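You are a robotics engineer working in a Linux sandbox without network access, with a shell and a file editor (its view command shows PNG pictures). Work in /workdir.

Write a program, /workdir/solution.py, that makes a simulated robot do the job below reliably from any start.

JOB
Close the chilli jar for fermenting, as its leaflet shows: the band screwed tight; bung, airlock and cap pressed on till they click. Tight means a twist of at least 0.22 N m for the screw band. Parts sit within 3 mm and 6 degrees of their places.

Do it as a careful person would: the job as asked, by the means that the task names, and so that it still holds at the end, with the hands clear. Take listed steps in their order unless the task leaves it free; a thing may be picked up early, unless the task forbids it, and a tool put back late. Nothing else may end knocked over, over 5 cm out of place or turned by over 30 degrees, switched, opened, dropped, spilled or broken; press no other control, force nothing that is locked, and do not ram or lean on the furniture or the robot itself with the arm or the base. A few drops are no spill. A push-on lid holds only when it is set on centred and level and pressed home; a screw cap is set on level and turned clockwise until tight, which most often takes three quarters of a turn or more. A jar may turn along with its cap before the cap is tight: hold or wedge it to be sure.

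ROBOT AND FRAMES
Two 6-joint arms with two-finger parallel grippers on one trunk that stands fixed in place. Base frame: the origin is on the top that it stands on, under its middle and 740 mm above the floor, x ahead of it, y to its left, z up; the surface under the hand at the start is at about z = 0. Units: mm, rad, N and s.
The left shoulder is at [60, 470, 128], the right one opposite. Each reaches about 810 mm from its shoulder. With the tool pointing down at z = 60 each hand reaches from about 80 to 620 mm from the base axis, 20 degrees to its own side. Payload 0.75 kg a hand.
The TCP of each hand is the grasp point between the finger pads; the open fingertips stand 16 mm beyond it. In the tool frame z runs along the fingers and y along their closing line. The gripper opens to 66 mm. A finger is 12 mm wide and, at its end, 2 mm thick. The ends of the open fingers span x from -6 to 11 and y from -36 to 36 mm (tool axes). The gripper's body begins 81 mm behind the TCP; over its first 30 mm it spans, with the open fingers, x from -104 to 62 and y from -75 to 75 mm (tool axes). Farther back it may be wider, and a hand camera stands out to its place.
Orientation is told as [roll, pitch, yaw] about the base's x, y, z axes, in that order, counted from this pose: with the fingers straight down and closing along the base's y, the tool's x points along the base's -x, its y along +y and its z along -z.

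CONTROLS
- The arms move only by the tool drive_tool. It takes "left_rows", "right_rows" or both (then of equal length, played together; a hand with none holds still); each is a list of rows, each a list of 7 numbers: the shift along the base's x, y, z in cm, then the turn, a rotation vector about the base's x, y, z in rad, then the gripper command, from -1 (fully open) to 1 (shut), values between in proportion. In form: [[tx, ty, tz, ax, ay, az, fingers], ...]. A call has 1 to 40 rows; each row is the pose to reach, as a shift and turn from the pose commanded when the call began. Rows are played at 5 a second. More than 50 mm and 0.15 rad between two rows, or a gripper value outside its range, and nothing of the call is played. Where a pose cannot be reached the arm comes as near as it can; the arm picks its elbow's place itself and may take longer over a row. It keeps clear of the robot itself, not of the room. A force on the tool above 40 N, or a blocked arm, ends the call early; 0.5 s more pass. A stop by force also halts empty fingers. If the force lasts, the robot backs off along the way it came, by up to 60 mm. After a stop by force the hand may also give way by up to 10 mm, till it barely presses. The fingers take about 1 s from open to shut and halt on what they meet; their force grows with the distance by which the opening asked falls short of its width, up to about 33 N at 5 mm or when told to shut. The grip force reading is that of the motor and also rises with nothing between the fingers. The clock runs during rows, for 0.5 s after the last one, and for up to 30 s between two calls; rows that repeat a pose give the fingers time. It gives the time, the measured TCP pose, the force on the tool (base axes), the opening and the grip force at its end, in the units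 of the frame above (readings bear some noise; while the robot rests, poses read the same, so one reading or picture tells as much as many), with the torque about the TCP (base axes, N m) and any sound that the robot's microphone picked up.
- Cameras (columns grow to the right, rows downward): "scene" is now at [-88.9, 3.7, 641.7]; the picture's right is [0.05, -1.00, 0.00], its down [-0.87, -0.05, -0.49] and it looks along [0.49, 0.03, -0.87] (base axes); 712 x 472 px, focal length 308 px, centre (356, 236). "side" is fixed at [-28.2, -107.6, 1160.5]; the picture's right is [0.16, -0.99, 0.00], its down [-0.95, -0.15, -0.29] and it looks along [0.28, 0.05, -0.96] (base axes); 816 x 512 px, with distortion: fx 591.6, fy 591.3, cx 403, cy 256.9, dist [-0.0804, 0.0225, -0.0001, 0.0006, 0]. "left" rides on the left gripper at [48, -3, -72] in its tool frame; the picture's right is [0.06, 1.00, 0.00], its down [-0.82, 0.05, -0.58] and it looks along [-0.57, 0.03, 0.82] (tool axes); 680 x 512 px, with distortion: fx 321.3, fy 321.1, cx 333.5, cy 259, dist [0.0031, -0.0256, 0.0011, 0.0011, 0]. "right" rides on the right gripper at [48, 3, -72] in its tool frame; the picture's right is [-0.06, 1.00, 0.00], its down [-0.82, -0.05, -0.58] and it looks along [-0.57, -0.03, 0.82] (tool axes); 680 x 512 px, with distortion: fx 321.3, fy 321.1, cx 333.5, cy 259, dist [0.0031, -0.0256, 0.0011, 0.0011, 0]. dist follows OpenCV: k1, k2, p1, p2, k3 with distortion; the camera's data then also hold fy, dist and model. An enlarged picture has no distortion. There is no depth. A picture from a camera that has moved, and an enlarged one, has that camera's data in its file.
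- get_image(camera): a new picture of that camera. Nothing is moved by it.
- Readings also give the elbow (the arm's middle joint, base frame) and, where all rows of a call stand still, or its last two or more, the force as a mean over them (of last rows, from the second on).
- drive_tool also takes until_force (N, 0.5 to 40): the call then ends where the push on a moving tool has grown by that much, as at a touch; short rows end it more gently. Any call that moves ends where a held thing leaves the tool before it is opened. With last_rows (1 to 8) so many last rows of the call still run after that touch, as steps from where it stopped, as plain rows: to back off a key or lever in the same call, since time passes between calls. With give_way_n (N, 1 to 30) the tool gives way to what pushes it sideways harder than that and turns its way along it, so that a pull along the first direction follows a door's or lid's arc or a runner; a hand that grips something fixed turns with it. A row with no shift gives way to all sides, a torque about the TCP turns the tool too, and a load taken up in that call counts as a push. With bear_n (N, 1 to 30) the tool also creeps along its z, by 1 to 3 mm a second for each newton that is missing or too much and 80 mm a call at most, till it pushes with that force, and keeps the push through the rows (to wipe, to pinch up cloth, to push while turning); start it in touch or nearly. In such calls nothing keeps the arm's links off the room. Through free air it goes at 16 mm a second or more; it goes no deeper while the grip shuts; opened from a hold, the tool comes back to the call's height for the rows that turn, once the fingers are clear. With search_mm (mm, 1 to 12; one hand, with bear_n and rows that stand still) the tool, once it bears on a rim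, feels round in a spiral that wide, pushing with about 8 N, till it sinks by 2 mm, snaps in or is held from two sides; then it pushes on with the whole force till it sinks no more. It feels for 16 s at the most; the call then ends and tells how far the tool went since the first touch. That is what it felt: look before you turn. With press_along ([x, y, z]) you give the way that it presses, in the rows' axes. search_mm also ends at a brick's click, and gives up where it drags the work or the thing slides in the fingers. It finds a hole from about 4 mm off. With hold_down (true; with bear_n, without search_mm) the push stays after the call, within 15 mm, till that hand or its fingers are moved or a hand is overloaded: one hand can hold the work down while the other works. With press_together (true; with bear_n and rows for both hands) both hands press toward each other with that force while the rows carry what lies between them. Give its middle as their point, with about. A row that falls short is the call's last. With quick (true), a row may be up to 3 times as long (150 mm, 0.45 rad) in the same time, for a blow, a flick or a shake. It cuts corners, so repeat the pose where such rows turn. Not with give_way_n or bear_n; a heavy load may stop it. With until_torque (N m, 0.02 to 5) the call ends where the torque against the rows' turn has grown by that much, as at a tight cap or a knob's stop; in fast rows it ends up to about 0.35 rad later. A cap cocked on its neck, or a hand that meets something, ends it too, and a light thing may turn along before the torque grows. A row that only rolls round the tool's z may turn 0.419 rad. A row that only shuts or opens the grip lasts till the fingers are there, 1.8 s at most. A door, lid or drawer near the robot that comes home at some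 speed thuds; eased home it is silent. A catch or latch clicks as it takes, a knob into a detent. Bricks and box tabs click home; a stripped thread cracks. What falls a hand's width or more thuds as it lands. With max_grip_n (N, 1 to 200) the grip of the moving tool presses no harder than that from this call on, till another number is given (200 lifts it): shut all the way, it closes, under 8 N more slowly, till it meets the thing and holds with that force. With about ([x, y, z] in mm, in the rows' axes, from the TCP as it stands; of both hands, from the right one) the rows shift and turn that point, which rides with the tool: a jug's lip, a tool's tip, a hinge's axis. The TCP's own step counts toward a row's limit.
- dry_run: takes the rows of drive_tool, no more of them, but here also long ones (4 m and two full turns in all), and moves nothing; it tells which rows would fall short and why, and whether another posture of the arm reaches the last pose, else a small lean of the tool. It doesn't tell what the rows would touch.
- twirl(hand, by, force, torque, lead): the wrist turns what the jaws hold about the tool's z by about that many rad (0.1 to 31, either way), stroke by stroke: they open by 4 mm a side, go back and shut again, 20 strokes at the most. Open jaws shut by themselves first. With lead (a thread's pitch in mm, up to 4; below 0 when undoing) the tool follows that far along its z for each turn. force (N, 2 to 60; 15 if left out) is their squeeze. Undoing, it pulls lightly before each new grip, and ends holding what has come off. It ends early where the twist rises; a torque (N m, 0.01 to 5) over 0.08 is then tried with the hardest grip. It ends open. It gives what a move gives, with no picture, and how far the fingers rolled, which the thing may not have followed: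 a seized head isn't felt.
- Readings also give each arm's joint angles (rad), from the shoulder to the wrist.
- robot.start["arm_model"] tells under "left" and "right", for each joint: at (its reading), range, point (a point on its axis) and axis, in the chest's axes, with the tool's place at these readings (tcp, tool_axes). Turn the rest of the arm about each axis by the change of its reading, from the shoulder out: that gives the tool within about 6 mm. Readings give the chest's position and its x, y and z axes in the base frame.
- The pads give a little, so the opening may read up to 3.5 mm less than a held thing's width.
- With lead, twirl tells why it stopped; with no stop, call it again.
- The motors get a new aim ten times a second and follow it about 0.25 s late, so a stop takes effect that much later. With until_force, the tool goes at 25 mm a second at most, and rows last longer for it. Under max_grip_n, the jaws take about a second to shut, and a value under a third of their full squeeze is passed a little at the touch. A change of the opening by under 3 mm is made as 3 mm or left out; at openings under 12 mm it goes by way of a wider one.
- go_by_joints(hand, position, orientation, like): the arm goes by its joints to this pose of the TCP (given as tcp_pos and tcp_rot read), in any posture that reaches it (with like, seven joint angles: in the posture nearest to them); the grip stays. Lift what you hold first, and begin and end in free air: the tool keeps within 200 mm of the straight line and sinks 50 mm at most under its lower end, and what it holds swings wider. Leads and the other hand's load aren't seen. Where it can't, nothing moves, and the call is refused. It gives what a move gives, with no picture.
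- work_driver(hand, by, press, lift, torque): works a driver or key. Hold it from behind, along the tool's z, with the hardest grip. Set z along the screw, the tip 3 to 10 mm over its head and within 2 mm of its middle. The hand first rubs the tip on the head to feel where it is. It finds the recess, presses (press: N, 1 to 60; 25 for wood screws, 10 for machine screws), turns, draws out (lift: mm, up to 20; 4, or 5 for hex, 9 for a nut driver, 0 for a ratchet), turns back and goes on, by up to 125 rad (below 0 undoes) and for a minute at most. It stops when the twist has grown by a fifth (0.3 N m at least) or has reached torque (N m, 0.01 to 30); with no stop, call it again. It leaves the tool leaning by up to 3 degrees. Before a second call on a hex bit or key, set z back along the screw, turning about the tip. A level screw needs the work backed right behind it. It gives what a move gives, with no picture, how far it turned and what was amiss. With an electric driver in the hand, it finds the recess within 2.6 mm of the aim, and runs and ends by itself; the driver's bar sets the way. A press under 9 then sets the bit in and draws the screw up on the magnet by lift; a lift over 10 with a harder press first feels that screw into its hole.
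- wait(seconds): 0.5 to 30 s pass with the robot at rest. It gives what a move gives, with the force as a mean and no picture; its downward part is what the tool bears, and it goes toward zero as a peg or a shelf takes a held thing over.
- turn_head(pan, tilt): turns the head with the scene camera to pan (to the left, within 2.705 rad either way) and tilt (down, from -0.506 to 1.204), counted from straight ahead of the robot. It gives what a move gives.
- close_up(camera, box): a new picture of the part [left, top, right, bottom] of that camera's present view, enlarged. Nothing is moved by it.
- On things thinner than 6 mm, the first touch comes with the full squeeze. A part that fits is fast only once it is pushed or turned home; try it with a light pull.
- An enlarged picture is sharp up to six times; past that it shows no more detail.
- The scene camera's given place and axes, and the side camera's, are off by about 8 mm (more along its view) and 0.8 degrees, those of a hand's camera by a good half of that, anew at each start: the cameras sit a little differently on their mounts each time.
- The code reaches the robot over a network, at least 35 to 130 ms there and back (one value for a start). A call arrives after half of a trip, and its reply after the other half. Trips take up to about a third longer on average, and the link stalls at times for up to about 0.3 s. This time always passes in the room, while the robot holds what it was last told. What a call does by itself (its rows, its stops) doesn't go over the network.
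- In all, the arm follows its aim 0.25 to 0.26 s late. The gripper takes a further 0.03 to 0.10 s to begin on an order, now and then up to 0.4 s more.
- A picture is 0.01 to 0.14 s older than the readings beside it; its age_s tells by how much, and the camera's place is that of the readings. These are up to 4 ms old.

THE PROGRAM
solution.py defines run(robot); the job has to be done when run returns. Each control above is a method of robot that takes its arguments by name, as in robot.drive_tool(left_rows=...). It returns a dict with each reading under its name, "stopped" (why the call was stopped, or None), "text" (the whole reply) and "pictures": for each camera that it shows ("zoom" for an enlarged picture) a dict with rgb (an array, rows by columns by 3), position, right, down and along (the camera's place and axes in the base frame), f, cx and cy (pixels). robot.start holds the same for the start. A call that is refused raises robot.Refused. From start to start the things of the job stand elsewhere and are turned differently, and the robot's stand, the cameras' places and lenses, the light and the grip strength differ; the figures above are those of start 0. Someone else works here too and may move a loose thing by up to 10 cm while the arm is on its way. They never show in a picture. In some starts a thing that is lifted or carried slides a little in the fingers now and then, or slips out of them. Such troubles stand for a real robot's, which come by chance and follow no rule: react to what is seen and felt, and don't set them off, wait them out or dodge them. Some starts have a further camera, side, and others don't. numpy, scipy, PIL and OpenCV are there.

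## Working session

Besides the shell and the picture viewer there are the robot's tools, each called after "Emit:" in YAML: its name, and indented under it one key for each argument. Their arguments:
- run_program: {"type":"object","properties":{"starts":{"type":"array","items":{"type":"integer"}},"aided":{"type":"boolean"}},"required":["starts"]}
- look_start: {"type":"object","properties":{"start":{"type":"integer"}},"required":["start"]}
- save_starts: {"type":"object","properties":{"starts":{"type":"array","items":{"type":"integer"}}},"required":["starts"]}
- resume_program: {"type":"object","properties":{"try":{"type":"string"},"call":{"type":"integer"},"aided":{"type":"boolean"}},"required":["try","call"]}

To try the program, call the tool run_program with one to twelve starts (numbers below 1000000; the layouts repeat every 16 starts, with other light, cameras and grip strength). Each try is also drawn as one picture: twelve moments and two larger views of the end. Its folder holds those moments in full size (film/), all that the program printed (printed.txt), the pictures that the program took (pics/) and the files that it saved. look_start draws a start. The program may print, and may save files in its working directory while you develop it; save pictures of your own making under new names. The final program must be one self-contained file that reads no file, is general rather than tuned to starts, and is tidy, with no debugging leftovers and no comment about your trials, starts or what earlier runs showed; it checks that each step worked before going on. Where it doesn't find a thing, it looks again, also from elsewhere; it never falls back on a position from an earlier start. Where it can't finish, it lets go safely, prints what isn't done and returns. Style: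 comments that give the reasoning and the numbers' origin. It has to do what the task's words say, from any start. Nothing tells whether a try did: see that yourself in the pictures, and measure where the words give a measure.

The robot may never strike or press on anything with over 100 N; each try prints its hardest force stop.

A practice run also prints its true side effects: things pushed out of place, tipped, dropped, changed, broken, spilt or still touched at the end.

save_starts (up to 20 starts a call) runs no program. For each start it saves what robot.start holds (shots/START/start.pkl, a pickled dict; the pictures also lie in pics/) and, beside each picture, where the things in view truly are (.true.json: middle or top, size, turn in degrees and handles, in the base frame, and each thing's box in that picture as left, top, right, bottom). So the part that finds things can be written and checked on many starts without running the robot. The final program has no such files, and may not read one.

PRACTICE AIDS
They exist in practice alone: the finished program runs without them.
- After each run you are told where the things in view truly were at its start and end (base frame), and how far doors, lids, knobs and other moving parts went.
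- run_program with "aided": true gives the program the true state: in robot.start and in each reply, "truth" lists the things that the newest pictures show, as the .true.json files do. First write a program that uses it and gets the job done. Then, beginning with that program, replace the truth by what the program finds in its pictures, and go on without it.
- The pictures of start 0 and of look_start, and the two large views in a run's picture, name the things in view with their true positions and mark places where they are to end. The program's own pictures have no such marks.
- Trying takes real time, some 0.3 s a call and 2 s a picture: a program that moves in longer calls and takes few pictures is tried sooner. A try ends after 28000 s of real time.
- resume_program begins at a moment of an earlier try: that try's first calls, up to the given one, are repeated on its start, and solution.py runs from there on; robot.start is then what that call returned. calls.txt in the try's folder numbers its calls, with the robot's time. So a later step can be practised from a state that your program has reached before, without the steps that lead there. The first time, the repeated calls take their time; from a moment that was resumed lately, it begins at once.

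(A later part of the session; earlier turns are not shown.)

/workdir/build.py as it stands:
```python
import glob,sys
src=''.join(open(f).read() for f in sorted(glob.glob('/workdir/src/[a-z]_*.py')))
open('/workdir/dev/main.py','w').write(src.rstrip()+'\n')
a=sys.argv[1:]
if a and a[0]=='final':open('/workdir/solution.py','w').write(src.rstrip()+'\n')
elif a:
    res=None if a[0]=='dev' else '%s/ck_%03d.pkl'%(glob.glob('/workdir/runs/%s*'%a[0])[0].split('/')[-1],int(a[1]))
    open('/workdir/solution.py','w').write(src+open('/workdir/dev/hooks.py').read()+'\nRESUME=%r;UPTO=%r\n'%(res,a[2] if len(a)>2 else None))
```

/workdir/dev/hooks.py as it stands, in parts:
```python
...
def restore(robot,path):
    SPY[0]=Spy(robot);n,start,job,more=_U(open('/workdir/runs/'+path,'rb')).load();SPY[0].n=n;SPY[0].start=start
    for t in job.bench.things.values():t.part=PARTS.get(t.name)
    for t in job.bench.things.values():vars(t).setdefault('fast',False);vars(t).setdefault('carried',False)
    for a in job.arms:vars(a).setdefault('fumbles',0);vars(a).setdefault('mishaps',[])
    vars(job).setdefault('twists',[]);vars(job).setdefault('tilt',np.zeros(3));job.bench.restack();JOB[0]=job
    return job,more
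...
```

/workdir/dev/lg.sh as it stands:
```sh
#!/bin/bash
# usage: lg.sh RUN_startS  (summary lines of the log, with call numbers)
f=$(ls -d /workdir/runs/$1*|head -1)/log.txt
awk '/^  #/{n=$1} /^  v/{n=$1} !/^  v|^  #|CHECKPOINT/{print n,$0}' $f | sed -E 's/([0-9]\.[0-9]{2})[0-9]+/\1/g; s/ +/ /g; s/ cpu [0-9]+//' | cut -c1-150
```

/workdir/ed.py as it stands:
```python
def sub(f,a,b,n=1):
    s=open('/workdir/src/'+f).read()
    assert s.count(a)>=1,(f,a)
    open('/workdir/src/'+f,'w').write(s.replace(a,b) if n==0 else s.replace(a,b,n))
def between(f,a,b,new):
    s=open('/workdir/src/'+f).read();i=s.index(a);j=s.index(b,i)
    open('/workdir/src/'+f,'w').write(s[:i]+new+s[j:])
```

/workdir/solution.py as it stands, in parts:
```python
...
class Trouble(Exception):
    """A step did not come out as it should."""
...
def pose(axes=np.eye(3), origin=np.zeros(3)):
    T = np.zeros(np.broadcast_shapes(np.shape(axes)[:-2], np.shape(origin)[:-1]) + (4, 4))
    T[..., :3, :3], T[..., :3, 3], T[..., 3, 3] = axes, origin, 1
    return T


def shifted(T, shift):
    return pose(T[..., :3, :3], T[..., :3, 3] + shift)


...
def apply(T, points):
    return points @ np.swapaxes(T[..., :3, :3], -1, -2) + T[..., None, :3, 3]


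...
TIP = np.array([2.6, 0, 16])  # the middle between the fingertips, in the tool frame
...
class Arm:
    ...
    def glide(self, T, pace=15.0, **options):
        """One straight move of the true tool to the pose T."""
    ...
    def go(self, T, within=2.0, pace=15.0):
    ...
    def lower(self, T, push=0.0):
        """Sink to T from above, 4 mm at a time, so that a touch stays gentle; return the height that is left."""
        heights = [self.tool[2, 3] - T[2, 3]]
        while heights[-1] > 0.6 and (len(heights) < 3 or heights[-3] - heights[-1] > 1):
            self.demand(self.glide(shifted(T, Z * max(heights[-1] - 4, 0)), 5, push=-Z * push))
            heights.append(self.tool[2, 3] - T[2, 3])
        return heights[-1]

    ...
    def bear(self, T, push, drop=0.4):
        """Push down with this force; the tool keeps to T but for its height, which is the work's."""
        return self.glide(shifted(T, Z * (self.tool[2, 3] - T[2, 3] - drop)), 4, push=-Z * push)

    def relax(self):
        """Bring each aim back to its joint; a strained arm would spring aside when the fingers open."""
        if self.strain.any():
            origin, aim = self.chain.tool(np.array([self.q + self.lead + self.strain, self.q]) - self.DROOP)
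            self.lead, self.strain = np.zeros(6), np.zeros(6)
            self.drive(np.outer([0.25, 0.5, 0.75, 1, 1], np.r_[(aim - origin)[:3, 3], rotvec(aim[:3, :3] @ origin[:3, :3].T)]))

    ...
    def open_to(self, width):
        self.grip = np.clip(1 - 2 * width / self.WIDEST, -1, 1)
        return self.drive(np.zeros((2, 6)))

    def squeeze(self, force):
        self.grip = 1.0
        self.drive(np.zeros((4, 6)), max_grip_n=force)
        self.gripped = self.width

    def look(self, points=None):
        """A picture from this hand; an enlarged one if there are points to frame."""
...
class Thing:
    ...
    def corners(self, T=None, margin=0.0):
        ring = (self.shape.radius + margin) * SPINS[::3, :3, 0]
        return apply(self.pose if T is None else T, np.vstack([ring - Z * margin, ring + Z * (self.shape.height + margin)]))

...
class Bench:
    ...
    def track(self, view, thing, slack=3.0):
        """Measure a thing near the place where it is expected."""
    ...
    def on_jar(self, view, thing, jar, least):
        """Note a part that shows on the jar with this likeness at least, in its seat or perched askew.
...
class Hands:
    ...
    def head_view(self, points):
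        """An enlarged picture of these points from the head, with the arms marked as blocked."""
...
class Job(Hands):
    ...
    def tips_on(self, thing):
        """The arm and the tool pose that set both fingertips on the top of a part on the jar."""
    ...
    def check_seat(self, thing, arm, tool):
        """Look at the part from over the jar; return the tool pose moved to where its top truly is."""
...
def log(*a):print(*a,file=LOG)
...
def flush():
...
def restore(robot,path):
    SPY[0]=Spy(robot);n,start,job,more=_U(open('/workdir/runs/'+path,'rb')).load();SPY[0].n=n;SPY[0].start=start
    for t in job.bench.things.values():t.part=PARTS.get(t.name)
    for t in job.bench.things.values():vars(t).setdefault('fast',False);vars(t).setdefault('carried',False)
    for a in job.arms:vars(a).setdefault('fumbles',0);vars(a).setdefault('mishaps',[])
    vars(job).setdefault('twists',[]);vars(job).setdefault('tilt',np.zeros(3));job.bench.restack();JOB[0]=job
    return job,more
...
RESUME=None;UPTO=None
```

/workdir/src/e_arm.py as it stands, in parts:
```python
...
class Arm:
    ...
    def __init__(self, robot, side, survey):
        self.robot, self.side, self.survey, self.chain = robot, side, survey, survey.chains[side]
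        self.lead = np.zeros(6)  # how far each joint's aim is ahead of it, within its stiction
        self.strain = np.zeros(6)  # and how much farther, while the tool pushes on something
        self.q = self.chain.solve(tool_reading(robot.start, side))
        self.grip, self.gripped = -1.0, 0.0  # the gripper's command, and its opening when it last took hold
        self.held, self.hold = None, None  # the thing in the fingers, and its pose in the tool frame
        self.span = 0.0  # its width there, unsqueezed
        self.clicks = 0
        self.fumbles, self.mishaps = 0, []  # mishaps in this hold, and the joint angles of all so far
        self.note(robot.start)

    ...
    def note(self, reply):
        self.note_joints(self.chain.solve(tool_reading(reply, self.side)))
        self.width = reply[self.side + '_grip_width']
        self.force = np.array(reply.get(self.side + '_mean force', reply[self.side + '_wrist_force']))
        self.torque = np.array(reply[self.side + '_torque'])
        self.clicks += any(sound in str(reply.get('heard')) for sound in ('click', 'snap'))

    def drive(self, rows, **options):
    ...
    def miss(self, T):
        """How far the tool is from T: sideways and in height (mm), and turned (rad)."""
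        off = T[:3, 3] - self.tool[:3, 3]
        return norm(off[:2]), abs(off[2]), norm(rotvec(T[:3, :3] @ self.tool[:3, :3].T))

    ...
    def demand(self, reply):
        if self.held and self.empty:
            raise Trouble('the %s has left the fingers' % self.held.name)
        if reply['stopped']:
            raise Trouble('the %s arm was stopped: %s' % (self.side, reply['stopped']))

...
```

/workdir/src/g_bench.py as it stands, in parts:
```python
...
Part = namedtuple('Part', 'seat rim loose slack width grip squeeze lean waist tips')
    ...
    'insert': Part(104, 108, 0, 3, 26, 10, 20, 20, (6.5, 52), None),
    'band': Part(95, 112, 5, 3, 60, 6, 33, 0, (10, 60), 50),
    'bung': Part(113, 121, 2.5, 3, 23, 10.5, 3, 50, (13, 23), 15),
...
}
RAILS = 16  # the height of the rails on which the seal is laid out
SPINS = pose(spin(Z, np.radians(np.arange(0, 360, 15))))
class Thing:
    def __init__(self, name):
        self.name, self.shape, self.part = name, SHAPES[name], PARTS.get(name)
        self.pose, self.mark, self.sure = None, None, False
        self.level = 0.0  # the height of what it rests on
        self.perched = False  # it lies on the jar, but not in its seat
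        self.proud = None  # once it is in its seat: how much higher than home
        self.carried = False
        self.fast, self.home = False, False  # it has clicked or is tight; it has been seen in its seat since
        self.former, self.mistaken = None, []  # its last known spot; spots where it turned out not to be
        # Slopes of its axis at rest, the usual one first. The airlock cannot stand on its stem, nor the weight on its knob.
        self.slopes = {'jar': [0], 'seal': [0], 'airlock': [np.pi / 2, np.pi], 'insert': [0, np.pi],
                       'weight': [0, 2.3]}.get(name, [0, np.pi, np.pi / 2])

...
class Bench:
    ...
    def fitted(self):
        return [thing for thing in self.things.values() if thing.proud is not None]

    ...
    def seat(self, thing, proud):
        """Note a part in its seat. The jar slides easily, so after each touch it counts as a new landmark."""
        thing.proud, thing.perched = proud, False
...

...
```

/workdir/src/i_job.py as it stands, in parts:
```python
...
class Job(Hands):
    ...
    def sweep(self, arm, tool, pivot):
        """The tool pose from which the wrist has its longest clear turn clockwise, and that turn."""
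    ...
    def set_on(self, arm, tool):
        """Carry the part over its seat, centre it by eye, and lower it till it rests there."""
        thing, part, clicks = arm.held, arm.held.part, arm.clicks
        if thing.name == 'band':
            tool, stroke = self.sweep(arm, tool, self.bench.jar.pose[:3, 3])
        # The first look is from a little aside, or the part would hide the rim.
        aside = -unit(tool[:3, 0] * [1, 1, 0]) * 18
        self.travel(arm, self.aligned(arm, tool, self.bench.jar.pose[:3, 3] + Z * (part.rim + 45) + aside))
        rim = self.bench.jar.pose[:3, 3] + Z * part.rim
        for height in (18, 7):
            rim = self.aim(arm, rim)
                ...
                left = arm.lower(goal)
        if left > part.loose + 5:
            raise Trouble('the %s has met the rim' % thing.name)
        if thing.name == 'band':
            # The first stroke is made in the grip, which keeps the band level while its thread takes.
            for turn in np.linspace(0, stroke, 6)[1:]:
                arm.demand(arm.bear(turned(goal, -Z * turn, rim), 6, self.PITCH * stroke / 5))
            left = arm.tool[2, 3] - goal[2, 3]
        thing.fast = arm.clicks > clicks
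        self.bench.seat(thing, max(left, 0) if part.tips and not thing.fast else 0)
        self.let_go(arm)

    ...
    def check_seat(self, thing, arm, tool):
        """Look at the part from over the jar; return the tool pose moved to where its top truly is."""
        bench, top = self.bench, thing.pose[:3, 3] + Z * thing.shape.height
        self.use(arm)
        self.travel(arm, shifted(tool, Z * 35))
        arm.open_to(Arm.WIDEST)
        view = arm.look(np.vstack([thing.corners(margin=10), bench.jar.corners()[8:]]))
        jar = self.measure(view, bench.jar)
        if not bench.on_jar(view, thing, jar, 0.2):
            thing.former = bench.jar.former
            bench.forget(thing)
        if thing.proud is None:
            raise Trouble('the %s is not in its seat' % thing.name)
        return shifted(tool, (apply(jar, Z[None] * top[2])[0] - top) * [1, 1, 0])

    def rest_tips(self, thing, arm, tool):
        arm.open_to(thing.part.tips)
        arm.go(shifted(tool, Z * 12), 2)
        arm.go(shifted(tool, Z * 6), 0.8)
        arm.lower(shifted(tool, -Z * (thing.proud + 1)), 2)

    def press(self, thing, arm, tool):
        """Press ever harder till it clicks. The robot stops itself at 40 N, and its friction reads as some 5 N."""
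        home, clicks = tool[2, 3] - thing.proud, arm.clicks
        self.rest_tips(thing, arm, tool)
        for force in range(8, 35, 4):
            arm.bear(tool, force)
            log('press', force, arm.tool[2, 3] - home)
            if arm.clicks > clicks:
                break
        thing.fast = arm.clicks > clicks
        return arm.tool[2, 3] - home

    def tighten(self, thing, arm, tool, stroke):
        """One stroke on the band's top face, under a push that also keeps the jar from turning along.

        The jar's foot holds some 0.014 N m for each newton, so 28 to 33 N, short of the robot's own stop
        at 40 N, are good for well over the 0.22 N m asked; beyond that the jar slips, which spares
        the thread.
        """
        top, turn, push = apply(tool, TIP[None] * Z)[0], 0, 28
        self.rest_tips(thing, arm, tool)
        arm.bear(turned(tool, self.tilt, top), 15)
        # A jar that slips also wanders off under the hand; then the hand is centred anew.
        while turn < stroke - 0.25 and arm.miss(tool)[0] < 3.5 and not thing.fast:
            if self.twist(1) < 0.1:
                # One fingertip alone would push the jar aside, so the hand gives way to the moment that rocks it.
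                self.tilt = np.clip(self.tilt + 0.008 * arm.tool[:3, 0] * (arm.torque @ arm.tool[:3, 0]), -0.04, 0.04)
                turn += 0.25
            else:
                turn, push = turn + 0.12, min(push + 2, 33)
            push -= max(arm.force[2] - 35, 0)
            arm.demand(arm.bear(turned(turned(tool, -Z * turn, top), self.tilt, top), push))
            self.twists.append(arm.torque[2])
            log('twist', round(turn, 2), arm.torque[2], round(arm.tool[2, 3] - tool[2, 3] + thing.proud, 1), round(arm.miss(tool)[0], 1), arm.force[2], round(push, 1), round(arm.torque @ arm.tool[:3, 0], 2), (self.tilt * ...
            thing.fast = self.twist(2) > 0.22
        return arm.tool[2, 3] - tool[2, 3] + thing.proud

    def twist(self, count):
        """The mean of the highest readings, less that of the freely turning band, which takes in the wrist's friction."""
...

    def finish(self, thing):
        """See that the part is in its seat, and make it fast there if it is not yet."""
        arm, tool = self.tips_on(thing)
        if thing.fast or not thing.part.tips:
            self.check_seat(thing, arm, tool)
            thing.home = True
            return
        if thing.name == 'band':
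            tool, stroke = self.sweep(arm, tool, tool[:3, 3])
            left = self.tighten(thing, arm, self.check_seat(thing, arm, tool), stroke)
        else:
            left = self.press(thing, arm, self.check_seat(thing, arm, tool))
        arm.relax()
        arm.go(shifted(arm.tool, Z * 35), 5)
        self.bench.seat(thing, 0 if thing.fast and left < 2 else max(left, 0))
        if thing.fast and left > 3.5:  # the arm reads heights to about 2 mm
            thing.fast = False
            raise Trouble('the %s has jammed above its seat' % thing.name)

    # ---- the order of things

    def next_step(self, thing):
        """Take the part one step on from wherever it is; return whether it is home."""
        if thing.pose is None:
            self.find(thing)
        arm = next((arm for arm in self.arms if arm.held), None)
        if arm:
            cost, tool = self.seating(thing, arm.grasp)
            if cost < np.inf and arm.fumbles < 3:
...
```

```bash
cd /workdir && for s in 77 88; do echo == $s; awk '/^STEP cap/{p=1} p' runs/041_start$s/log.txt | grep -a -v "^  v" | sed -E 's/([0-9]\.[0-9]{2})[0-9]+/\1/g; s/ +/ /g; s/stops so far.*//' | awk '/SETON/{c++} c' | cut -c1-150 | tail -n +5 | head -48; done
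```

```text
== 77
AIM [ 75.8 120.2 181.4] mark [ 75.3 120.6 0. ]
 #537 t811 l n4 [-13.53 10.4 -27.26] p [75.2, 121.7, 222.9] F [1.6, -9.1, 3.3] T [0.1, -0.04, -0.08] w 38.5 16.9
HOLD cap True d [-0. 0. 0.] tilt 0.0 w 38.5
AIM [ 75.7 120.6 181.5] mark [ 75.2 120.3 0. ]
 #539 t812 l n2 [ -0.26 -0.66 -15.43] p [74.4, 122.6, 213.0] F [1.1, -2.9, 4.3] T [0.08, 0.08, -0.09] w 38.5 17.0
 #540 t813 l n2 [ 2.02 -0.32 -5.44] p [73.6, 121.9, 208.4] F [-1.0, -1.5, 3.6] T [0.11, -0.05, -0.1] w 38.5 17.3
 #541 t815 l n6 [-0.06 1.8 1.79] p [73.9, 122.6, 204.2] F [0.7, -10.1, 3.2] T [0.08, 0.1, 0.11] w 38.5 17.7
 #542 t817 l n6 [-1.04 -1.16 -8.4 ] p [74.8, 122.2, 200.5] F [-0.2, -4.2, 4.7] T [0.11, 0.11, 0.1] w 38.5 17.1
 #543 t819 l n6 [ 0.04 -0.44 -5.3 ] p [74.4, 122.1, 197.9] F [1.1, -3.4, 8.1] T [-0.01, -0.07, -0.08] w 38.5 16.8
 #544 t820 l n6 [-0.22 -0.03 0.04] p [74.3, 122.2, 197.8] F [1.6, -3.4, 8.8] T [0.04, -0.06, -0.08] w 38.5 16.6
 #545 t822 l n6 [ 0.81 -0.74 2.31] p [74.3, 122.3, 197.9] F [-0.9, -0.1, 5.5] T [0.05, 0.02, 0.03] w 38.5 17.3
LOWER [0.2 0. 1.4]
 #546 t824 l n5 [0.51 0.3 4.28] p [74.4, 122.0, 198.1] F [0.8, -7.4, 5.2] T [0.11, 0.09, 0.04] w 38.5 17.1
 #547 t825 l n2 [0. 0. 0.] p [74.4, 122.0, 198.0] F [0.3, -3.8, 0.6] T [-0.06, 0.05, 0.01] w 47.4 0.2 heard: snap heard=snap
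 #548 t826 l n4 [-0.4 1.88 45.51] p [75.2, 125.2, 237.1] F [-0.3, 0.4, -4.7] T [-0.08, 0.01, 0.09] w 47.4 0.1
CHECKPOINT 548 call 548
STEP cap t 826.3 cpu 48
 #549 t828 l n4 [ 0.53 -5.94 -0.52] p [74.4, 120.6, 242.1] F [-0.7, 8.1, -5.0] T [-0.08, -0.08, 0.05] w 47.4 0.0
 #550 t829 l n2 [0. 0. 0.] p [74.5, 120.1, 242.4] F [-0.1, 2.9, -1.8] T [0.09, 0.05, 0.04] w 65.9 0.0
CHECK cap [ 0.07 -0.08 1.22] 0.32 1.38 0.92
 #552 t832 l n2 [0. 0. 0.] p [74.7, 119.8, 242.2] F [0.3, 2.7, -1.2] T [0.1, 0.03, 0.02] w 24.1 0.0
 #553 t833 l n3 [ 2.17 1.6 -27.28] p [76.7, 120.3, 219.0] F [0.6, -3.9, 3.3] T [0.12, 0.0, 0.08] w 24.1 0.1
 #554 t834 l n2 [-4.27 -0.56 -5.74] p [75.2, 119.9, 214.4] F [0.5, -1.8, 4.4] T [0.07, 0.04, -0.08] w 24.1 0.2
 #555 t836 l n6 [ 3.23 0.48 -5.75] p [75.1, 120.0, 208.2] F [-0.7, -2.2, 3.8] T [0.09, 0.02, 0.05] w 24.1 0.0
 #556 t838 l n6 [ 0.69 0.02 -5.11] p [74.9, 119.1, 206.9] F [-1.6, -3.8, 12.1] T [0.21, -0.06, 0.05] w 24.1 0.0
 #557 t840 l n6 [ 0.01 -0.02 -0.14] p [75.0, 119.2, 206.8] F [-1.4, -0.7, 9.4] T [0.11, -0.03, 0.08] w 24.1 0.1
 #558 t841 l n6 [ 0.06 -0.04 -0.24] p [75.0, 119.2, 206.8] F [-0.5, -1.5, 9.5] T [0.13, -0.06, 0.09] w 24.1 0.1
LOWER [-0.6 -0.7 1.9]
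 #559 t843 l n6 [ 1.72 2.41 -3.77] p [75.1, 119.4, 206.8] F [-2.1, -2.4, 12.1] T [-0.02, 0.02, 0.09] w 24.1 0.1
press 8 0.85
 #560 t845 l n6 [ 0.77 0.91 -3.45] p [75.1, 119.4, 206.7] F [-1.7, -3.4, 17.4] T [0.05, 0.18, 0.06] w 24.1 0.0
press 12 0.77
 #561 t847 l n6 [ 0.59 0.93 -3.49] p [75.0, 119.6, 206.7] F [-2.0, 1.0, 17.5] T [-0.27, 0.13, -0.05] w 24.1 0.0
press 16 0.79
 #562 t848 l n6 [ 0.26 0.93 -3.35] p [75.1, 119.6, 206.6] F [-2.3, -0.6, 22.0] T [-0.19, 0.07, 0.03] w 24.1 0.1
press 20 0.71
 #563 t850 l n6 [ 0.05 1.04 -3.45] p [75.1, 119.7, 206.6] F [-2.4, -1.7, 26.0] T [-0.07, 0.09, 0.03] w 24.1 0.0
press 24 0.70
 #564 t852 l n6 [ 1.53 1.07 -3.37] p [75.1, 119.6, 206.5] F [-3.0, -3.1, 32.7] T [-0.01, 0.25, 0.05] w 24.1 0.2
press 28 0.64
 #565 t854 l n6 [ 0.11 1.07 -3.38] p [75.2, 119.6, 206.5] F [-2.0, -8.0, 38.5] T [0.09, 0.21, -0.09] w 24.1 0.1
press 32 0.65
 #566 t855 l n5 [-7.01 -9.51 32.84] p [75.3, 119.8, 207.0] F [0.3, 1.4, -0.3] T [-0.02, -0.01, 0.0] w 24.1 0.1
 #567 t857 l n4 [-0.14 1.57 40.37] p [75.0, 122.1, 242.4] F [-0.4, 2.5, -5.7] T [-0.1, 0.03, -0.01] w 24.1 0.1
CHECKPOINT 567 call 567
STEP cap t 856.7 cpu 49
 #568 t858 l n4 [ 0.85 -2.42 -4.72] p [74.1, 120.9, 242.4] F [-1.3, 7.6, -4.1] T [0.08, -0.06, -0.04] w 24.1 0.1
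 #569 t860 l n2 [0. 0. 0.] p [74.5, 120.4, 241.9] F [-1.0, 8.1, -4.9] T [-0.05, 0.04, -0.08] w 65.5 0.2
== 88
AIM [ 115.9 -122.5 181.3] mark [ 116.4 -122.1 0. ]
 #555 t916 r n4 [ -6.77 -17.41 -32.07] p [117.6, -127.1, 217.0] F [1.9, 6.7, 3.4] T [-0.15, -0.01, 0.08] w 37.8 19.0
HOLD cap True d [ 0. 0.1 -0.1] tilt 0.2 w 37.8
AIM [ 116.5 -122.4 181. ] mark [ 116.6 -122.1 0. ]
 #557 t918 r n2 [ 5.27 1.28 -17.75] p [120.1, -126.6, 204.6] F [-0.8, 0.3, 3.4] T [-0.09, -0.06, 0.02] w 37.8 19.1
 #558 t919 r n2 [-4.9 -1.12 6.17] p [119.1, -127.6, 204.6] F [1.4, 5.2, -0.4] T [0.08, -0.11, 0.13] w 37.8 19.1
 #559 t920 r n2 [ 0.68 2.14 -9.48] p [119.3, -126.5, 200.5] F [0.7, 0.1, 1.6] T [-0.07, 0.09, -0.02] w 37.8 19.5
 #560 t922 r n6 [-0.46 -0.4 -4. ] p [119.0, -126.5, 196.9] F [1.8, 0.1, 3.3] T [-0.12, 0.07, 0.01] w 37.8 19.3
 #561 t924 r n6 [-0.06 -0.02 -3.39] p [118.5, -127.4, 192.7] F [1.6, 0.0, 3.3] T [-0.14, 0.02, 0.07] w 37.8 18.9
 #562 t926 r n6 [ 2.73 -0.41 -3.71] p [118.8, -126.6, 190.2] F [0.1, -1.9, 4.7] T [0.08, 0.01, 0.07] w 37.8 19.4
 #563 t927 r n6 [-0.49 0.09 -0. ] p [118.9, -126.6, 190.2] F [0.5, 0.9, 4.1] T [-0.03, 0.03, 0.08] w 37.8 19.1
 #564 t929 r n6 [-0.74 0.54 1.7 ] p [118.9, -127.0, 190.2] F [1.4, -1.7, 1.9] T [0.16, 0.02, 0.1] w 37.8 19.0
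LOWER [ 0.2 -0.1 0.8]
 #565 t931 r n5 [-0.05 0.29 4.6 ] p [119.0, -127.0, 190.3] F [1.1, 6.4, 1.4] T [-0.12, 0.08, 0.01] w 37.8 18.9
 #566 t932 r n2 [0. 0. 0.] p [119.0, -126.9, 190.3] F [1.5, 6.5, 2.3] T [-0.14, 0.09, 0.02] w 46.7 0.1 heard: snap heard=snap
 #567 t934 r n4 [ -4.75 -13.93 42.91] p [115.8, -142.8, 227.6] F [1.3, 0.4, -4.4] T [0.09, -0.06, 0.03] w 46.7 0.1
CHECKPOINT 567 call 567
STEP cap t 933.5 cpu 82
 #568 t936 r n7 [ 9.38 23.29 1.39] p [121.6, -118.2, 235.8] F [-1.1, -7.6, -3.8] T [0.15, -0.09, -0.07] w 46.7 0.0
 #569 t937 r n2 [0. 0. 0.] p [122.1, -118.1, 235.9] F [-2.0, -6.5, -3.7] T [0.1, 0.05, -0.05] w 65.7 0.1
CHECK cap [-0. -0.02 0.85] 0.29 0.77 0.88
 #571 t940 r n2 [0. 0. 0.] p [122.1, -117.9, 236.1] F [-0.6, -6.9, -3.8] T [0.11, 0.07, -0.03] w 23.8 0.0
 #572 t941 r n3 [ -0.93 -5.96 -21.63] p [121.8, -121.2, 212.3] F [0.6, 8.9, 2.4] T [-0.11, -0.08, -0.05] w 23.8 0.0
 #573 t942 r n2 [-1.98 0.79 -5.95] p [122.0, -120.5, 208.0] F [0.5, 7.3, 1.9] T [-0.07, 0.07, -0.12] w 23.8 0.1
 #574 t943 r n2 [-0.59 -0.31 -1.8 ] p [121.5, -120.9, 205.9] F [2.3, 7.1, 2.4] T [-0.09, 0.06, -0.02] w 23.8 0.0
 #575 t945 r n6 [ -0.47 0.9 -11.02] p [120.6, -121.2, 201.5] F [1.0, 0.9, 3.4] T [-0.13, 0.02, 0.1] w 23.8 0.2
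 #576 t947 r n6 [-0.73 0.12 -3.11] p [120.6, -121.0, 201.1] F [1.9, 3.4, 10.7] T [-0.21, 0.11, 0.08] w 23.8 0.2
 #577 t948 r n6 [ 3.06 -1.16 2.92] p [120.6, -121.3, 201.1] F [-0.1, 4.9, 9.6] T [-0.15, 0.0, 0.13] w 23.8 0.3
LOWER [-0.8 -0.4 2.2]
 #578 t950 r n6 [-1.48 -1.4 -6.31] p [120.7, -121.7, 201.1] F [-0.4, 1.1, 12.0] T [0.05, -0.02, -0.01] w 23.8 0.3
press 8 1.25
 #579 t952 r n6 [-0.72 -0.46 -3.39] p [120.9, -121.7, 201.0] F [0.8, 3.3, 18.2] T [-0.21, -0.08, -0.08] w 23.8 0.3
press 12 1.20
 #580 t954 r n6 [-2.19 -0.56 -3.46] p [120.8, -122.0, 200.9] F [0.0, -1.4, 19.4] T [-0.06, -0.06, -0.07] w 23.8 0.4
press 16 1.12
 #581 t956 r n6 [-1.24 -0.4 -2.87] p [120.7, -122.0, 200.9] F [2.5, -0.4, 21.3] T [0.07, -0.03, 0.13] w 23.8 0.6
press 20 1.12
 #582 t958 r n6 [-1.65 -0.55 -3.16] p [120.6, -122.3, 200.6] F [2.5, 2.3, 28.1] T [-0.1, -0.04, 0.01] w 23.8 0.2 heard: pop heard=pop
press 24 0.82
 #583 t959 r n6 [ 0.16 0.1 -2.9 ] p [120.6, -122.0, 200.6] F [3.4, 4.1, 34.0] T [-0.29, 0.02, 0.0] w 23.8 0.6 heard: snap heard=snap
press 28 0.82
 #584 t961 r n5 [ 5.8 3.87 27.95] p [120.5, -121.9, 200.8] F [0.4, 1.5, 1.8] T [0.03, 0.03, -0.03] w 23.8 0.0
 #585 t962 r n4 [-0.02 -0.35 39.4 ] p [120.2, -122.5, 234.7] F [-0.2, -0.9, -3.5] T [0.08, -0.11, -0.08] w 23.8 0.1
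CHECKPOINT 585 call 585
STEP cap t 962.4 cpu 83
 #586 t964 r n4 [ 2.28 3.37 -3.98] p [122.9, -121.1, 236.6] F [-0.4, -7.3, -4.6] T [0.02, 0.09, 0.11] w 23.8 0.1
 #587 t965 r n2 [0. 0. 0.] p [122.4, -120.7, 237.0] F [-0.9, -7.8, -4.6] T [0.09, -0.08, 0.01] w 65.9 0.1
CHECK cap [-0.02 -0.04 0.18] 0.31 0 0.88
```

```bash
cd /workdir && cat runs/*/log.txt | grep -a -o "heard: .* heard=" | sed -E 's/stops so far.*//; s/heard=//' | sort | uniq -c; for d in runs/03[346]_* runs/041_*; do echo -n "$(basename $d): "; awk '/^STEP/{n=$2} /heard=.*snap/{if(n=="cap")print $4,$5,$6,$7,$8}' $d/log.txt | tr '\n' ';'; echo; done
```

```text
      2 heard: pop 
     96 heard: snap 
      1 heard: snap, pop 
033_start56: n6 [-0.41 0.04 -3.44] p;
033_start58: 
033_start61: n6 [ 1.87 1.13 -7.28];
033_start62: n6 [-0.36 0.44 -3.77] p;
033_start63: n6 [-0.62 1.15 -9.44] p;
033_start69: n6 [ 0.55 0.71 -10.26];
034_start52: n6 [ 0.16 -0.21 -4.78];
034_start54: n6 [ -1.17 1.03 -10.39];
034_start57: n6 [-1.35 1.91 -5.43] p;
034_start59: 
034_start71: n6 [ 0.35 0.66 -3.34];
034_start74: n6 [-0.65 -3.41 -0.39] p;
036_start60: n6 [ 0.22 0.26 -3.18];
036_start64: n6 [-1.43 0.27 -3.8 ];
036_start65: n6 [ 1.41 1.21 -7.46];
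036_start66: n6 [ 0.34 1.14 -3.68];
036_start67: 
036_start75: n6 [-1.99 0.71 -3.79] p;
041_start76: n6 [ 0.78 0.53 -3.22];
041_start77: n2 [0. 0. 0.] p;n6 [-0.56 0.79 3.52] p;
041_start78: n6 [-2.63 0.63 -5.46] p;
041_start79: n6 [-0.69 1.51 -8.62] p;
041_start80: n6 [-2.14 1.28 -5.62] p;
041_start81: n6 [ 0.31 4.04 -8.89];
041_start83: n6 [-0.19 -0.51 -3.16] p;
041_start85: n6 [ 0.49 4.65 -8.22];
041_start87: n6 [ 0.33 0.08 -4.62];
041_start88: n2 [0. 0. 0.] p;n6 [ 0.16 0.1 -2.9;
041_start89: n6 [ -0.66 1.19 -10.36];
041_start90: n6 [-2.47 0.63 -5.42] p;
```

```bash
cd /workdir && python3 build.py 041_start76 595 && cat >> solution.py <<'EOF'
def run(robot):
    job,_=restore(robot,RESUME);b=job.bench;cap=b.things['cap']
    try:
        arm,tool=job.tips_on(cap)
        tool=job.check_seat(cap,arm,tool)
        log('X pull test')
        top=apply(tool,TIP[None])[0]
        g=shifted(tool,-Z*9)
        arm.open_to(56);arm.go(shifted(g,Z*15),1);arm.lower(g);arm.squeeze(20)
        for h in (2,4,6,9,12):
            arm.glide(shifted(g,Z*h),5,push=Z*0)
            log('X up',h,(arm.tool-g)[:3,3],arm.force)
        v=job.head_view(b.jar.corners(margin=60));f=b.track(v,b.jar,10);log('X jar',f and f.pose[:3,3])
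        arm.look(b.jar.corners(margin=20))
        arm.lower(g);arm.relax();arm.open_to(56);arm.go(shifted(tool,Z*35),5)
        for opening,force in ((24,8),(24,16),(13,8),(13,16)):
          for way in (X,Y):
            log('X drag',opening,force,way)
            arm.open_to(opening);arm.go(shifted(tool,Z*6),1);arm.lower(shifted(tool,-Z*1),2)
            arm.bear(tool,force)
            for d in (1.5,3):
                arm.bear(shifted(tool,way*d),force);log('X d',d,(arm.tool-tool)[:3,3])
            arm.relax();arm.go(shifted(arm.tool,Z*12),5)
    except Exception:traceback.print_exc()
    flush()
EOF
```

```text
(no output)
```

Emit:
resume_program:
  try: "041_start76"
  call: 595

```text
start 76: the program ran to its end; ended at 1090 s after 123 calls; force stops 0; side effects: none; picture: runs/042_start76/film.png
truly, at the start (base frame, mm): chilli jar middle [197.0, 215.0, 53.0], turned -112.0 degrees; stoneware weight middle [415.0, 395.0, 11.0], turned 55.0 degrees; rubber seal middle [202.0, 383.0, 18.0], turned 80.0 degrees; lid insert middle [311.0, 129.0, 9.0], turned -51.0 degrees; airlock float middle [420.0, 85.0, 18.0], turned 27.0 degrees; screw band middle [305.0, 413.0, 10.0], turned 116.0 degrees; rubber bung middle [437.0, 241.0, 9.0], turned -78.0 degrees; airlock middle [182.0, 80.0, 16.0], turned -144.0 degrees; airlock cap middle [229.0, -147.0, 7.0], turned 158.0 degrees; oak stave middle [377.0, -425.0, 49.0], turned 180.0 degrees; oak stave middle [377.0, -387.0, 49.0], turned 180.0 degrees; oak stave middle [423.0, -425.0, 49.0], turned 180.0 degrees; oak stave middle [377.0, -349.0, 49.0], turned 180.0 degrees; oak stave middle [423.0, -387.0, 49.0], turned 180.0 degrees; seal rest middle [202.0, 383.0, 8.0], turned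 80.0 degrees; top hoop middle [255.0, -470.0, 7.0], turned 90.0 degrees
truly, at the end (base frame, mm): chilli jar middle [206.0, 226.0, 53.0], turned -145.0 degrees; stoneware weight middle [207.0, 225.0, 91.0], turned 53.0 degrees; rubber seal middle [206.0, 226.0, 106.0], turned 14.0 degrees; lid insert middle [206.0, 225.0, 112.0], turned -99.0 degrees; airlock float middle [206.0, 227.0, 158.0], turned -3.0 degrees; screw band middle [206.0, 226.0, 105.0], turned 18.0 degrees; rubber bung middle [206.0, 225.0, 123.0], turned -133.0 degrees; airlock middle [206.0, 225.0, 150.0], turned 177.0 degrees; airlock cap middle [206.0, 225.0, 180.0], turned -168.0 degrees; seal rest middle [201.0, 384.0, 8.0], turned 80.0 degrees; oak stave middle [377.0, -425.0, 49.0], turned 180.0 degrees; oak stave middle [377.0, -387.0, 49.0], turned 180.0 degrees; oak stave middle [423.0, -425.0, 49.0], turned 180.0 degrees; oak stave middle [377.0, -349.0, 49.0], turned 180.0 degrees; oak stave middle [423.0, -387.0, 49.0], turned 180.0 degrees; top hoop middle [255.0, -470.0, 7.0], turned 90.0 degrees
```

```bash
cd /workdir; grep -a "^X\|heard\|TROUBLE" runs/042_start76/log.txt | sed -E 's/([0-9]\.[0-9]{2})[0-9]+/\1/g; s/ +/ /g' | cut -c1-170
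```

```text
X pull test
X up 2 [-0.44 -1.19 3.2 ] [-3.9 3.4 -4.5]
X up 4 [-0.15 -1.57 4.69] [-4.4 4.1 -4.2]
X up 6 [ 0.04 -1.84 8.83] [ 1. -2.2 -4.5]
X up 9 [-0.23 -0.59 9.94] [-0.5 -0.9 -4.8]
X up 12 [-0.22 -0.77 13.07] [-1.2 1.7 -5. ]
X jar [205.75 224.76 1.14]
X drag 24 8 [1. 0. 0.]
X d 1.5 [1.44 0.46 0.9 ]
X d 3 [ 1.81 -0.02 0.86]
X drag 24 8 [0. 1. 0.]
X d 1.5 [0.44 1.09 0.96]
X d 3 [0.37 2.93 1.3 ]
X drag 24 16 [1. 0. 0.]
X d 1.5 [2.56 1.65 0.28]
X d 3 [2.65 1.24 0.47]
X drag 24 16 [0. 1. 0.]
X d 1.5 [2.23 2.99 0.52]
X d 3 [2.03 3.52 0.59]
X drag 13 8 [1. 0. 0.]
X d 1.5 [2.03 0.47 1.1 ]
X d 3 [ 2.69 -0.66 1.3 ]
X drag 13 8 [0. 1. 0.]
X d 1.5 [1.1 2.67 1.18]
X d 3 [1.1 2.78 1.48]
X drag 13 16 [1. 0. 0.]
X d 1.5 [2.9 3.07 0.22]
X d 3 [4.03 1.89 0.35]
X drag 13 16 [0. 1. 0.]
X d 1.5 [1.22 3.77 0.42]
X d 3 [0.75 5.3 0.54]
```

```bash
cd /workdir && cat > tmp/e.py <<'EOF'
from ed import *
sub('e_arm.py',"""        self.clicks += any(sound in str(reply.get('heard')) for sound in ('click', 'snap'))
""","""        heard = str(reply.get('heard'))
        self.clicks += heard.count('click') + heard.count('snap') - heard.count('pop')
""")
sub('e_arm.py',"        self.clicks = 0\n","        self.clicks = 0  # push fits heard to take, less those heard to come loose again\n")
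sub('g_bench.py',"'band': Part(95, 112, 5, 3,","'band': Part(95, 112, 10, 3,")
sub('g_bench.py',"RAILS = 16 ","PUSH_FITS = ('bung', 'airlock', 'cap')\nRAILS = 16 ")
sub('g_bench.py',"""        self.fast, self.home = False, False  # it has clicked or is tight; it has been seen in its seat since
""","""        self.home = False  # it is fast, and has been seen in its seat since
""")
sub('i_job.py',"thing, part, clicks = arm.held, arm.held.part, arm.clicks","thing, part = arm.held, arm.held.part")
sub('i_job.py',"""        thing.fast = arm.clicks > clicks
        self.bench.seat(thing, max(left, 0) if part.tips and not thing.fast else 0)
""","""        self.bench.seat(thing, max(left, 0) if part.tips else 0)
""")
between('i_job.py',"    def press(self","    def tighten(",'''    def is_fast(self, thing):
        """Whether the band is tight, or as many push fits hold as there are on the jar.

        Work on an upper part can prise a lower one loose; a push on the top then goes through to it.
        """
        if thing.name == 'band':
            return self.twist(2) > 0.22
        due = sum(other.name in PUSH_FITS for other in self.bench.fitted())
        return thing.name not in PUSH_FITS or sum(arm.clicks for arm in self.arms) >= due

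    def press(self, thing, arm):
        """Press ever harder till it clicks. The robot stops itself at 40 N, and its friction reads as some 5 N."""
        tool = arm.tool
        for force in range(8, 35, 4):
            if not self.is_fast(thing) and arm.force[2] < 35:
                arm.demand(arm.bear(tool, force))
                log('press', force, arm.tool[2, 3] - tool[2, 3])

''')
sub('i_job.py',"""        top, turn, push = apply(tool, TIP[None] * Z)[0], 0, 28
        self.rest_tips(thing, arm, tool)
""","""        top, turn, push = apply(tool, TIP[None] * Z)[0], 0, 28
""")
sub('i_job.py',"arm.miss(tool)[0] < 3.5 and not thing.fast:","arm.miss(tool)[0] < 3.5 and not self.is_fast(thing):")
sub('i_job.py',"""            thing.fast = self.twist(2) > 0.22
        return arm.tool[2, 3] - tool[2, 3] + thing.proud
""","")
between('i_job.py',"    def rest_tips(","    def is_fast(","")
between('i_job.py',"    def finish(","    # ---- the order",'''    def finish(self, thing):
        """See that the part is in its seat, and make it fast there if it is not yet."""
        arm, tool = self.tips_on(thing)
        if self.is_fast(thing):
            self.check_seat(thing, arm, tool)
            thing.home = True
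            return
        if thing.name == 'band':
            tool, stroke = self.sweep(arm, tool, tool[:3, 3])
        tool = self.check_seat(thing, arm, tool)
        arm.open_to(thing.part.tips)
        arm.go(shifted(tool, Z * 12), 2)
        arm.go(shifted(tool, Z * 6), 0.8)
        arm.lower(shifted(tool, -Z * (thing.proud + 1)), 2)
        if thing.name == 'band':
            self.tighten(thing, arm, tool, stroke)
        else:
            self.press(thing, arm)
        left = arm.tool[2, 3] - tool[2, 3] + thing.proud
        log('LEFT', left)
        arm.relax()
        arm.go(shifted(arm.tool, Z * 35), 5)
        self.bench.seat(thing, 0 if self.is_fast(thing) and left < 2 else max(left, 0))
        if thing.name == 'band' and self.is_fast(thing) and left > 3.5:  # the arm reads heights to about 2 mm
            self.twists.clear()
            raise Trouble('the band has jammed above its seat')

''')
h=open('/workdir/dev/hooks.py').read()
open('/workdir/dev/hooks.py','w').write(h.replace("vars(t).setdefault('fast',False);",""))
EOF
PYTHONPATH=. python3 tmp/e.py && grep -n "\.fast" src/*.py; python3 build.py dev; python3 -c "import ast;ast.parse(open('solution.py').read())"; dev/lg.sh 041_start76 | awk '/STEP bung/{p=1} /STEP airlock/{p=0} p'
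```

```text
v287 STEP bung t 464.8
v287 PICK bung left cost 1.8 lean 0 at [439. 240. 0.] [0. 0. 1.] q [ 0.52 0.43 1.67 0.08 1.03 -1.06]
#302 LOWER [0.3 0.4 0.9]
#304 STEP bung t 488.2
#304 SETON bung q [ 1. -0.2 2.1 0.08 1.23 -0.05]
v307 HOLD bung True d [-3.9 -0.1 0.9] tilt 1.9 w 20.2
v307 AIM [204.9 224.3 120.8] mark [205.6 224.9 -0. ]
v309 HOLD bung True d [ 0.2 -1. -0.6] tilt 3.3 w 20.2
v309 AIM [204.4 224.5 120.8] mark [205.5 225. -0. ]
#319 LOWER [ 0.8 -0.4 1.3]
#322 STEP bung t 514.1
v325 CHECK bung [-0.2 -2.58 5.67] 7.05 1.29 0.48
v325 TROUBLE the bung is not in its seat
#326 STEP bung t 519.0
#326 PICK bung left cost 1.4 lean 0 at [205. 221. 118.] [-0.08 0.09 0.99] q [ 1.02 -0.29 2.17 0.06 1.12 0.5 ]
#342 LOWER [ 0.2 0.8 -1. ]
#344 STEP bung t 542.4
#344 SETON bung q [ 1. -0.21 2.1 0.08 1.23 0.46]
v346 HOLD bung False d [0. 0. 0.] tilt 0.0 w 23.7
v346 TROUBLE the bung is not seen in the fingers
v346 STEP bung t 544.0
v346 SETON bung q [ 1.01 -0.21 2.1 0.08 1.23 -0.57]
v349 HOLD bung False d [0. 0. 0.] tilt 0.0 w 23.7
v349 TROUBLE the bung is not seen in the fingers
v349 STEP bung t 549.0
v349 SETON bung q [ 0.99 -0.21 2.11 0.08 1.23 0.98]
v352 HOLD bung False d [0. 0. 0.] tilt 0.0 w 23.7
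v352 TROUBLE the bung is not seen in the fingers
v352 STEP bung t 555.1
v352 PUTDOWN bung [308. 82. 0.] [0. 0. 1.]
v357 HOLD bung False d [0. 0. 0.] tilt 0.0 w 23.7
#360 LOWER [ 0.1 -0.5 -0.6]
#363 STEP bung t 574.2
#363 PICK bung left cost 1.1 lean 0 at [308. 82. 0.] [0. 0. 1.] q [0.97 0.48 1.58 0.08 1.07 0.18]
#385 LOWER [ 1.1 -2.4 2.4]
#387 STEP bung t 604.7
#387 SETON bung q [ 1.01 -0.21 2.11 0.08 1.23 -1.09]
v390 HOLD bung True d [1.8 0.1 3.8] tilt 0.6 w 20.2
v390 AIM [204.1 224. 120.9] mark [205.3 224.9 0. ]
v393 HOLD bung True d [-1.7 0.6 1.8] tilt 3.4 w 20.2
v393 AIM [204.3 224.1 120.7] mark [205.3 224.9 0. ]
#401 LOWER [ 0. -1.4 2.1]
#404 STEP bung t 631.8
v407 CHECK bung [-0.44 -1.4 4.56] 1.63 2.05 0.47
#415 LOWER [ 0.9 -0.6 2. ]
#416 press 8 0.99
#417 press 12 0.82
#418 press 16 0.65
#419 press 20 -0.14
#421 STEP bung t 660.2
v424 CHECK bung [-0.05 -0.18 -0.19] 0.38 0 0.82
```

```bash
cd /workdir && dev/lg.sh 041_start85 | awk '/STEP bung/{p=1} /STEP float/{p=0} p' | grep -v press | cut -c1-110
```

```text
v455 STEP bung t 696.6
v455 PICK bung left cost 3.1 lean 20 at [ 194. -125. -0.] [0. 0. 1.] q [ 1.34 0.76 1.11 -0.02 0.94 0.05]
#477 LOWER [-1.8 0.9 -2.7]
#479 STEP bung t 726.3
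#479 SETON bung q [ 1.52 -0.12 2.05 0.23 0.95 -0.67]
v482 HOLD bung True d [-3.5 -0.1 1. ] tilt 0.6 w 20.2
v482 AIM [ 35.1 104.5 120.7] mark [ 35.3 105. -0. ]
v485 HOLD bung True d [-0.1 -0.1 0.1] tilt 0.4 w 20.2
v485 AIM [ 35.2 104.4 120.8] mark [ 35.4 104.8 -0. ]
#496 LOWER [-0.8 -0.3 1. ]
#499 STEP bung t 756.3
v506 CHECK bung [-1.57 -2.94 3.76] 11.44 0.96 0.80
v506 TROUBLE the bung is not in its seat
#507 STEP bung t 770.8
#507 PICK bung left cost 3.9 lean 30 at [ 35. 104. 117.] [-0.13 -0.15 0.98] q [ 1.48 -0.07 1.98 0.3 1.07 2.16]
#519 LOWER [ 0.4 -0.8 0.2]
#521 STEP bung t 790.0
#521 SETON bung q [1.32 0.03 1.94 0.56 1.24 1.39]
v524 TROUBLE the bung has swung in the fingers
v524 STEP bung t 793.4
v524 SETON bung q [1.22 0.02 2.05 0.8 1.21 1.08]
v526 HOLD bung True d [0. 0. 0.] tilt 0.2 w 23.0
v526 AIM [ 35.3 105.1 119.9] mark [ 35.5 105.4 -0.1]
v528 HOLD bung True d [0. 0. 0.] tilt 0.1 w 23.0
v528 AIM [ 35.4 105.2 119.9] mark [ 35.5 105.4 -0.1]
#540 LOWER [0.1 0.4 1.4]
#543 STEP bung t 818.0
v547 CHECK bung [-0.13 -0.04 1.46] 0.37 1.40 0.75
#557 LOWER [-0.8 -1.7 1.3]
#563 STEP bung t 851.2
v566 CHECK bung [-0.06 -0.09 0.13] 0.35 0 0.78
v566 STEP airlock t 854.6
v566 PICK airlock left cost 5.9 lean 90 at [403. 204. 16.] [0.99 0.11 0. ] q [ 0.59 0.5 1.55 0. 1.12 -2.43]
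#587 LOWER [ 0.4 -0.3 1.5]
#589 STEP airlock t 886.2
#589 SETON airlock q [1.04 0.37 2.07 1.37 1.76 0.68]
v595 HOLD airlock True d [-2.1 -0.8 1.5] tilt 0.4 w 30.7
v595 AIM [ 34.6 104.6 130.3] mark [ 36.4 105.6 -0. ]
v597 HOLD airlock True d [ 0.1 -0. -0.3] tilt 0.4 w 30.7
v597 AIM [ 34.8 104.5 130.5] mark [ 36.4 105.5 -0. ]
#610 LOWER [ 0.5 -0.2 0.1]
#613 STEP airlock t 924.8
v618 CHECK airlock [-0.21 -0.6 0.88] 0.42 0.13 0.27
#626 LOWER [ 1.3 -0.1 1.2]
#631 STEP airlock t 953.6
v634 TROUBLE the airlock is not in its seat
#635 STEP airlock t 959.6
#635 FIND airlock [ 35.54 105.6 -0. ]
v652 CHECK airlock [-0.17 -0.55 -0.66] 0.13 None 0.43
v652 FOUND airlock [ 36. 105. 115.] [0. 0. 1.] 0.0
v659 CHECK airlock [-0.62 -0.06 -0.29] 0.40 0 0.52
```

```bash
cd /workdir && cat > tmp/e.py <<'EOF'
from ed import *
sub('i_job.py',"""        if not bench.on_jar(view, thing, jar, 0.2):
""","""        clicked = thing.name in PUSH_FITS and self.is_fast(thing)  # that tells more surely than a picture
        if not clicked and not bench.on_jar(view, thing, jar, 0.2):
""")
EOF
PYTHONPATH=. python3 tmp/e.py && python3 build.py 041_start76 595 && cat >> solution.py <<'EOF'
_restore=restore
def restore(*a):
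    job,m=_restore(*a);job.arms[0].clicks-=1;return job,m
EOF
```

```text
(no output)
```

Emit:
resume_program:
  try: "041_start76"
  call: 595

```text
start 76: the program ran to its end; ended at 2174 s after 791 calls; force stops 5, the hardest at 41 N; side effects: none; picture: runs/043_start76/film.png
truly, at the start (base frame, mm): chilli jar middle [197.0, 215.0, 53.0], turned -112.0 degrees; stoneware weight middle [415.0, 395.0, 11.0], turned 55.0 degrees; rubber seal middle [202.0, 383.0, 18.0], turned 80.0 degrees; lid insert middle [311.0, 129.0, 9.0], turned -51.0 degrees; airlock float middle [420.0, 85.0, 18.0], turned 27.0 degrees; screw band middle [305.0, 413.0, 10.0], turned 116.0 degrees; rubber bung middle [437.0, 241.0, 9.0], turned -78.0 degrees; airlock middle [182.0, 80.0, 16.0], turned -144.0 degrees; airlock cap middle [229.0, -147.0, 7.0], turned 158.0 degrees; oak stave middle [377.0, -425.0, 49.0], turned 180.0 degrees; oak stave middle [377.0, -387.0, 49.0], turned 180.0 degrees; oak stave middle [423.0, -425.0, 49.0], turned 180.0 degrees; oak stave middle [377.0, -349.0, 49.0], turned 180.0 degrees; oak stave middle [423.0, -387.0, 49.0], turned 180.0 degrees; seal rest middle [202.0, 383.0, 8.0], turned 80.0 degrees; top hoop middle [255.0, -470.0, 7.0], turned 90.0 degrees
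truly, at the end (base frame, mm): chilli jar middle [215.0, 232.0, 53.0], turned -145.0 degrees; lid insert middle [216.0, 233.0, 112.0], turned -100.0 degrees; airlock float middle [217.0, 235.0, 156.0], turned -42.0 degrees; screw band middle [215.0, 232.0, 105.0], turned 18.0 degrees; rubber bung middle [217.0, 233.0, 122.0], turned -172.0 degrees; airlock middle [217.0, 233.0, 148.0], turned 138.0 degrees; airlock cap middle [217.0, 233.0, 179.0], turned 151.0 degrees; oak stave middle [377.0, -425.0, 49.0], turned 180.0 degrees; oak stave middle [377.0, -387.0, 49.0], turned 180.0 degrees; oak stave middle [423.0, -425.0, 49.0], turned 180.0 degrees; oak stave middle [377.0, -349.0, 49.0], turned 180.0 degrees; oak stave middle [423.0, -387.0, 49.0], turned 180.0 degrees; top hoop middle [255.0, -470.0, 7.0], turned 90.0 degrees; oak stave middle [423.0, -349.0, 49.0], turned 180.0 degrees; wing nut middle [260.0, -355.0, 11.0], turned -180.0 degrees; stave holder middle [400.0, -425.0, 10.0], turned -90.0 degrees
not done cap forty steps did not bring it home
{'the left arm was stopped: stopped in row 6 (left hand): the force on the tool passed its limit at 40 N (the readings are from after the stop); the commanded pose is now the measured one': 3, 'the left arm was stopped: stopped in row 6 (left hand): the force on the tool passed its limit at 41 N (the readings are from after the stop); the commanded pose is now the measured one': 1, 'the left arm was stopped: stopped in row 5 (left hand): the force on the tool passed its limit at 40 N (the readings are from after the stop); the commanded pose is now the measured one': 1, 'forty steps did not bring it home': 1}
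```

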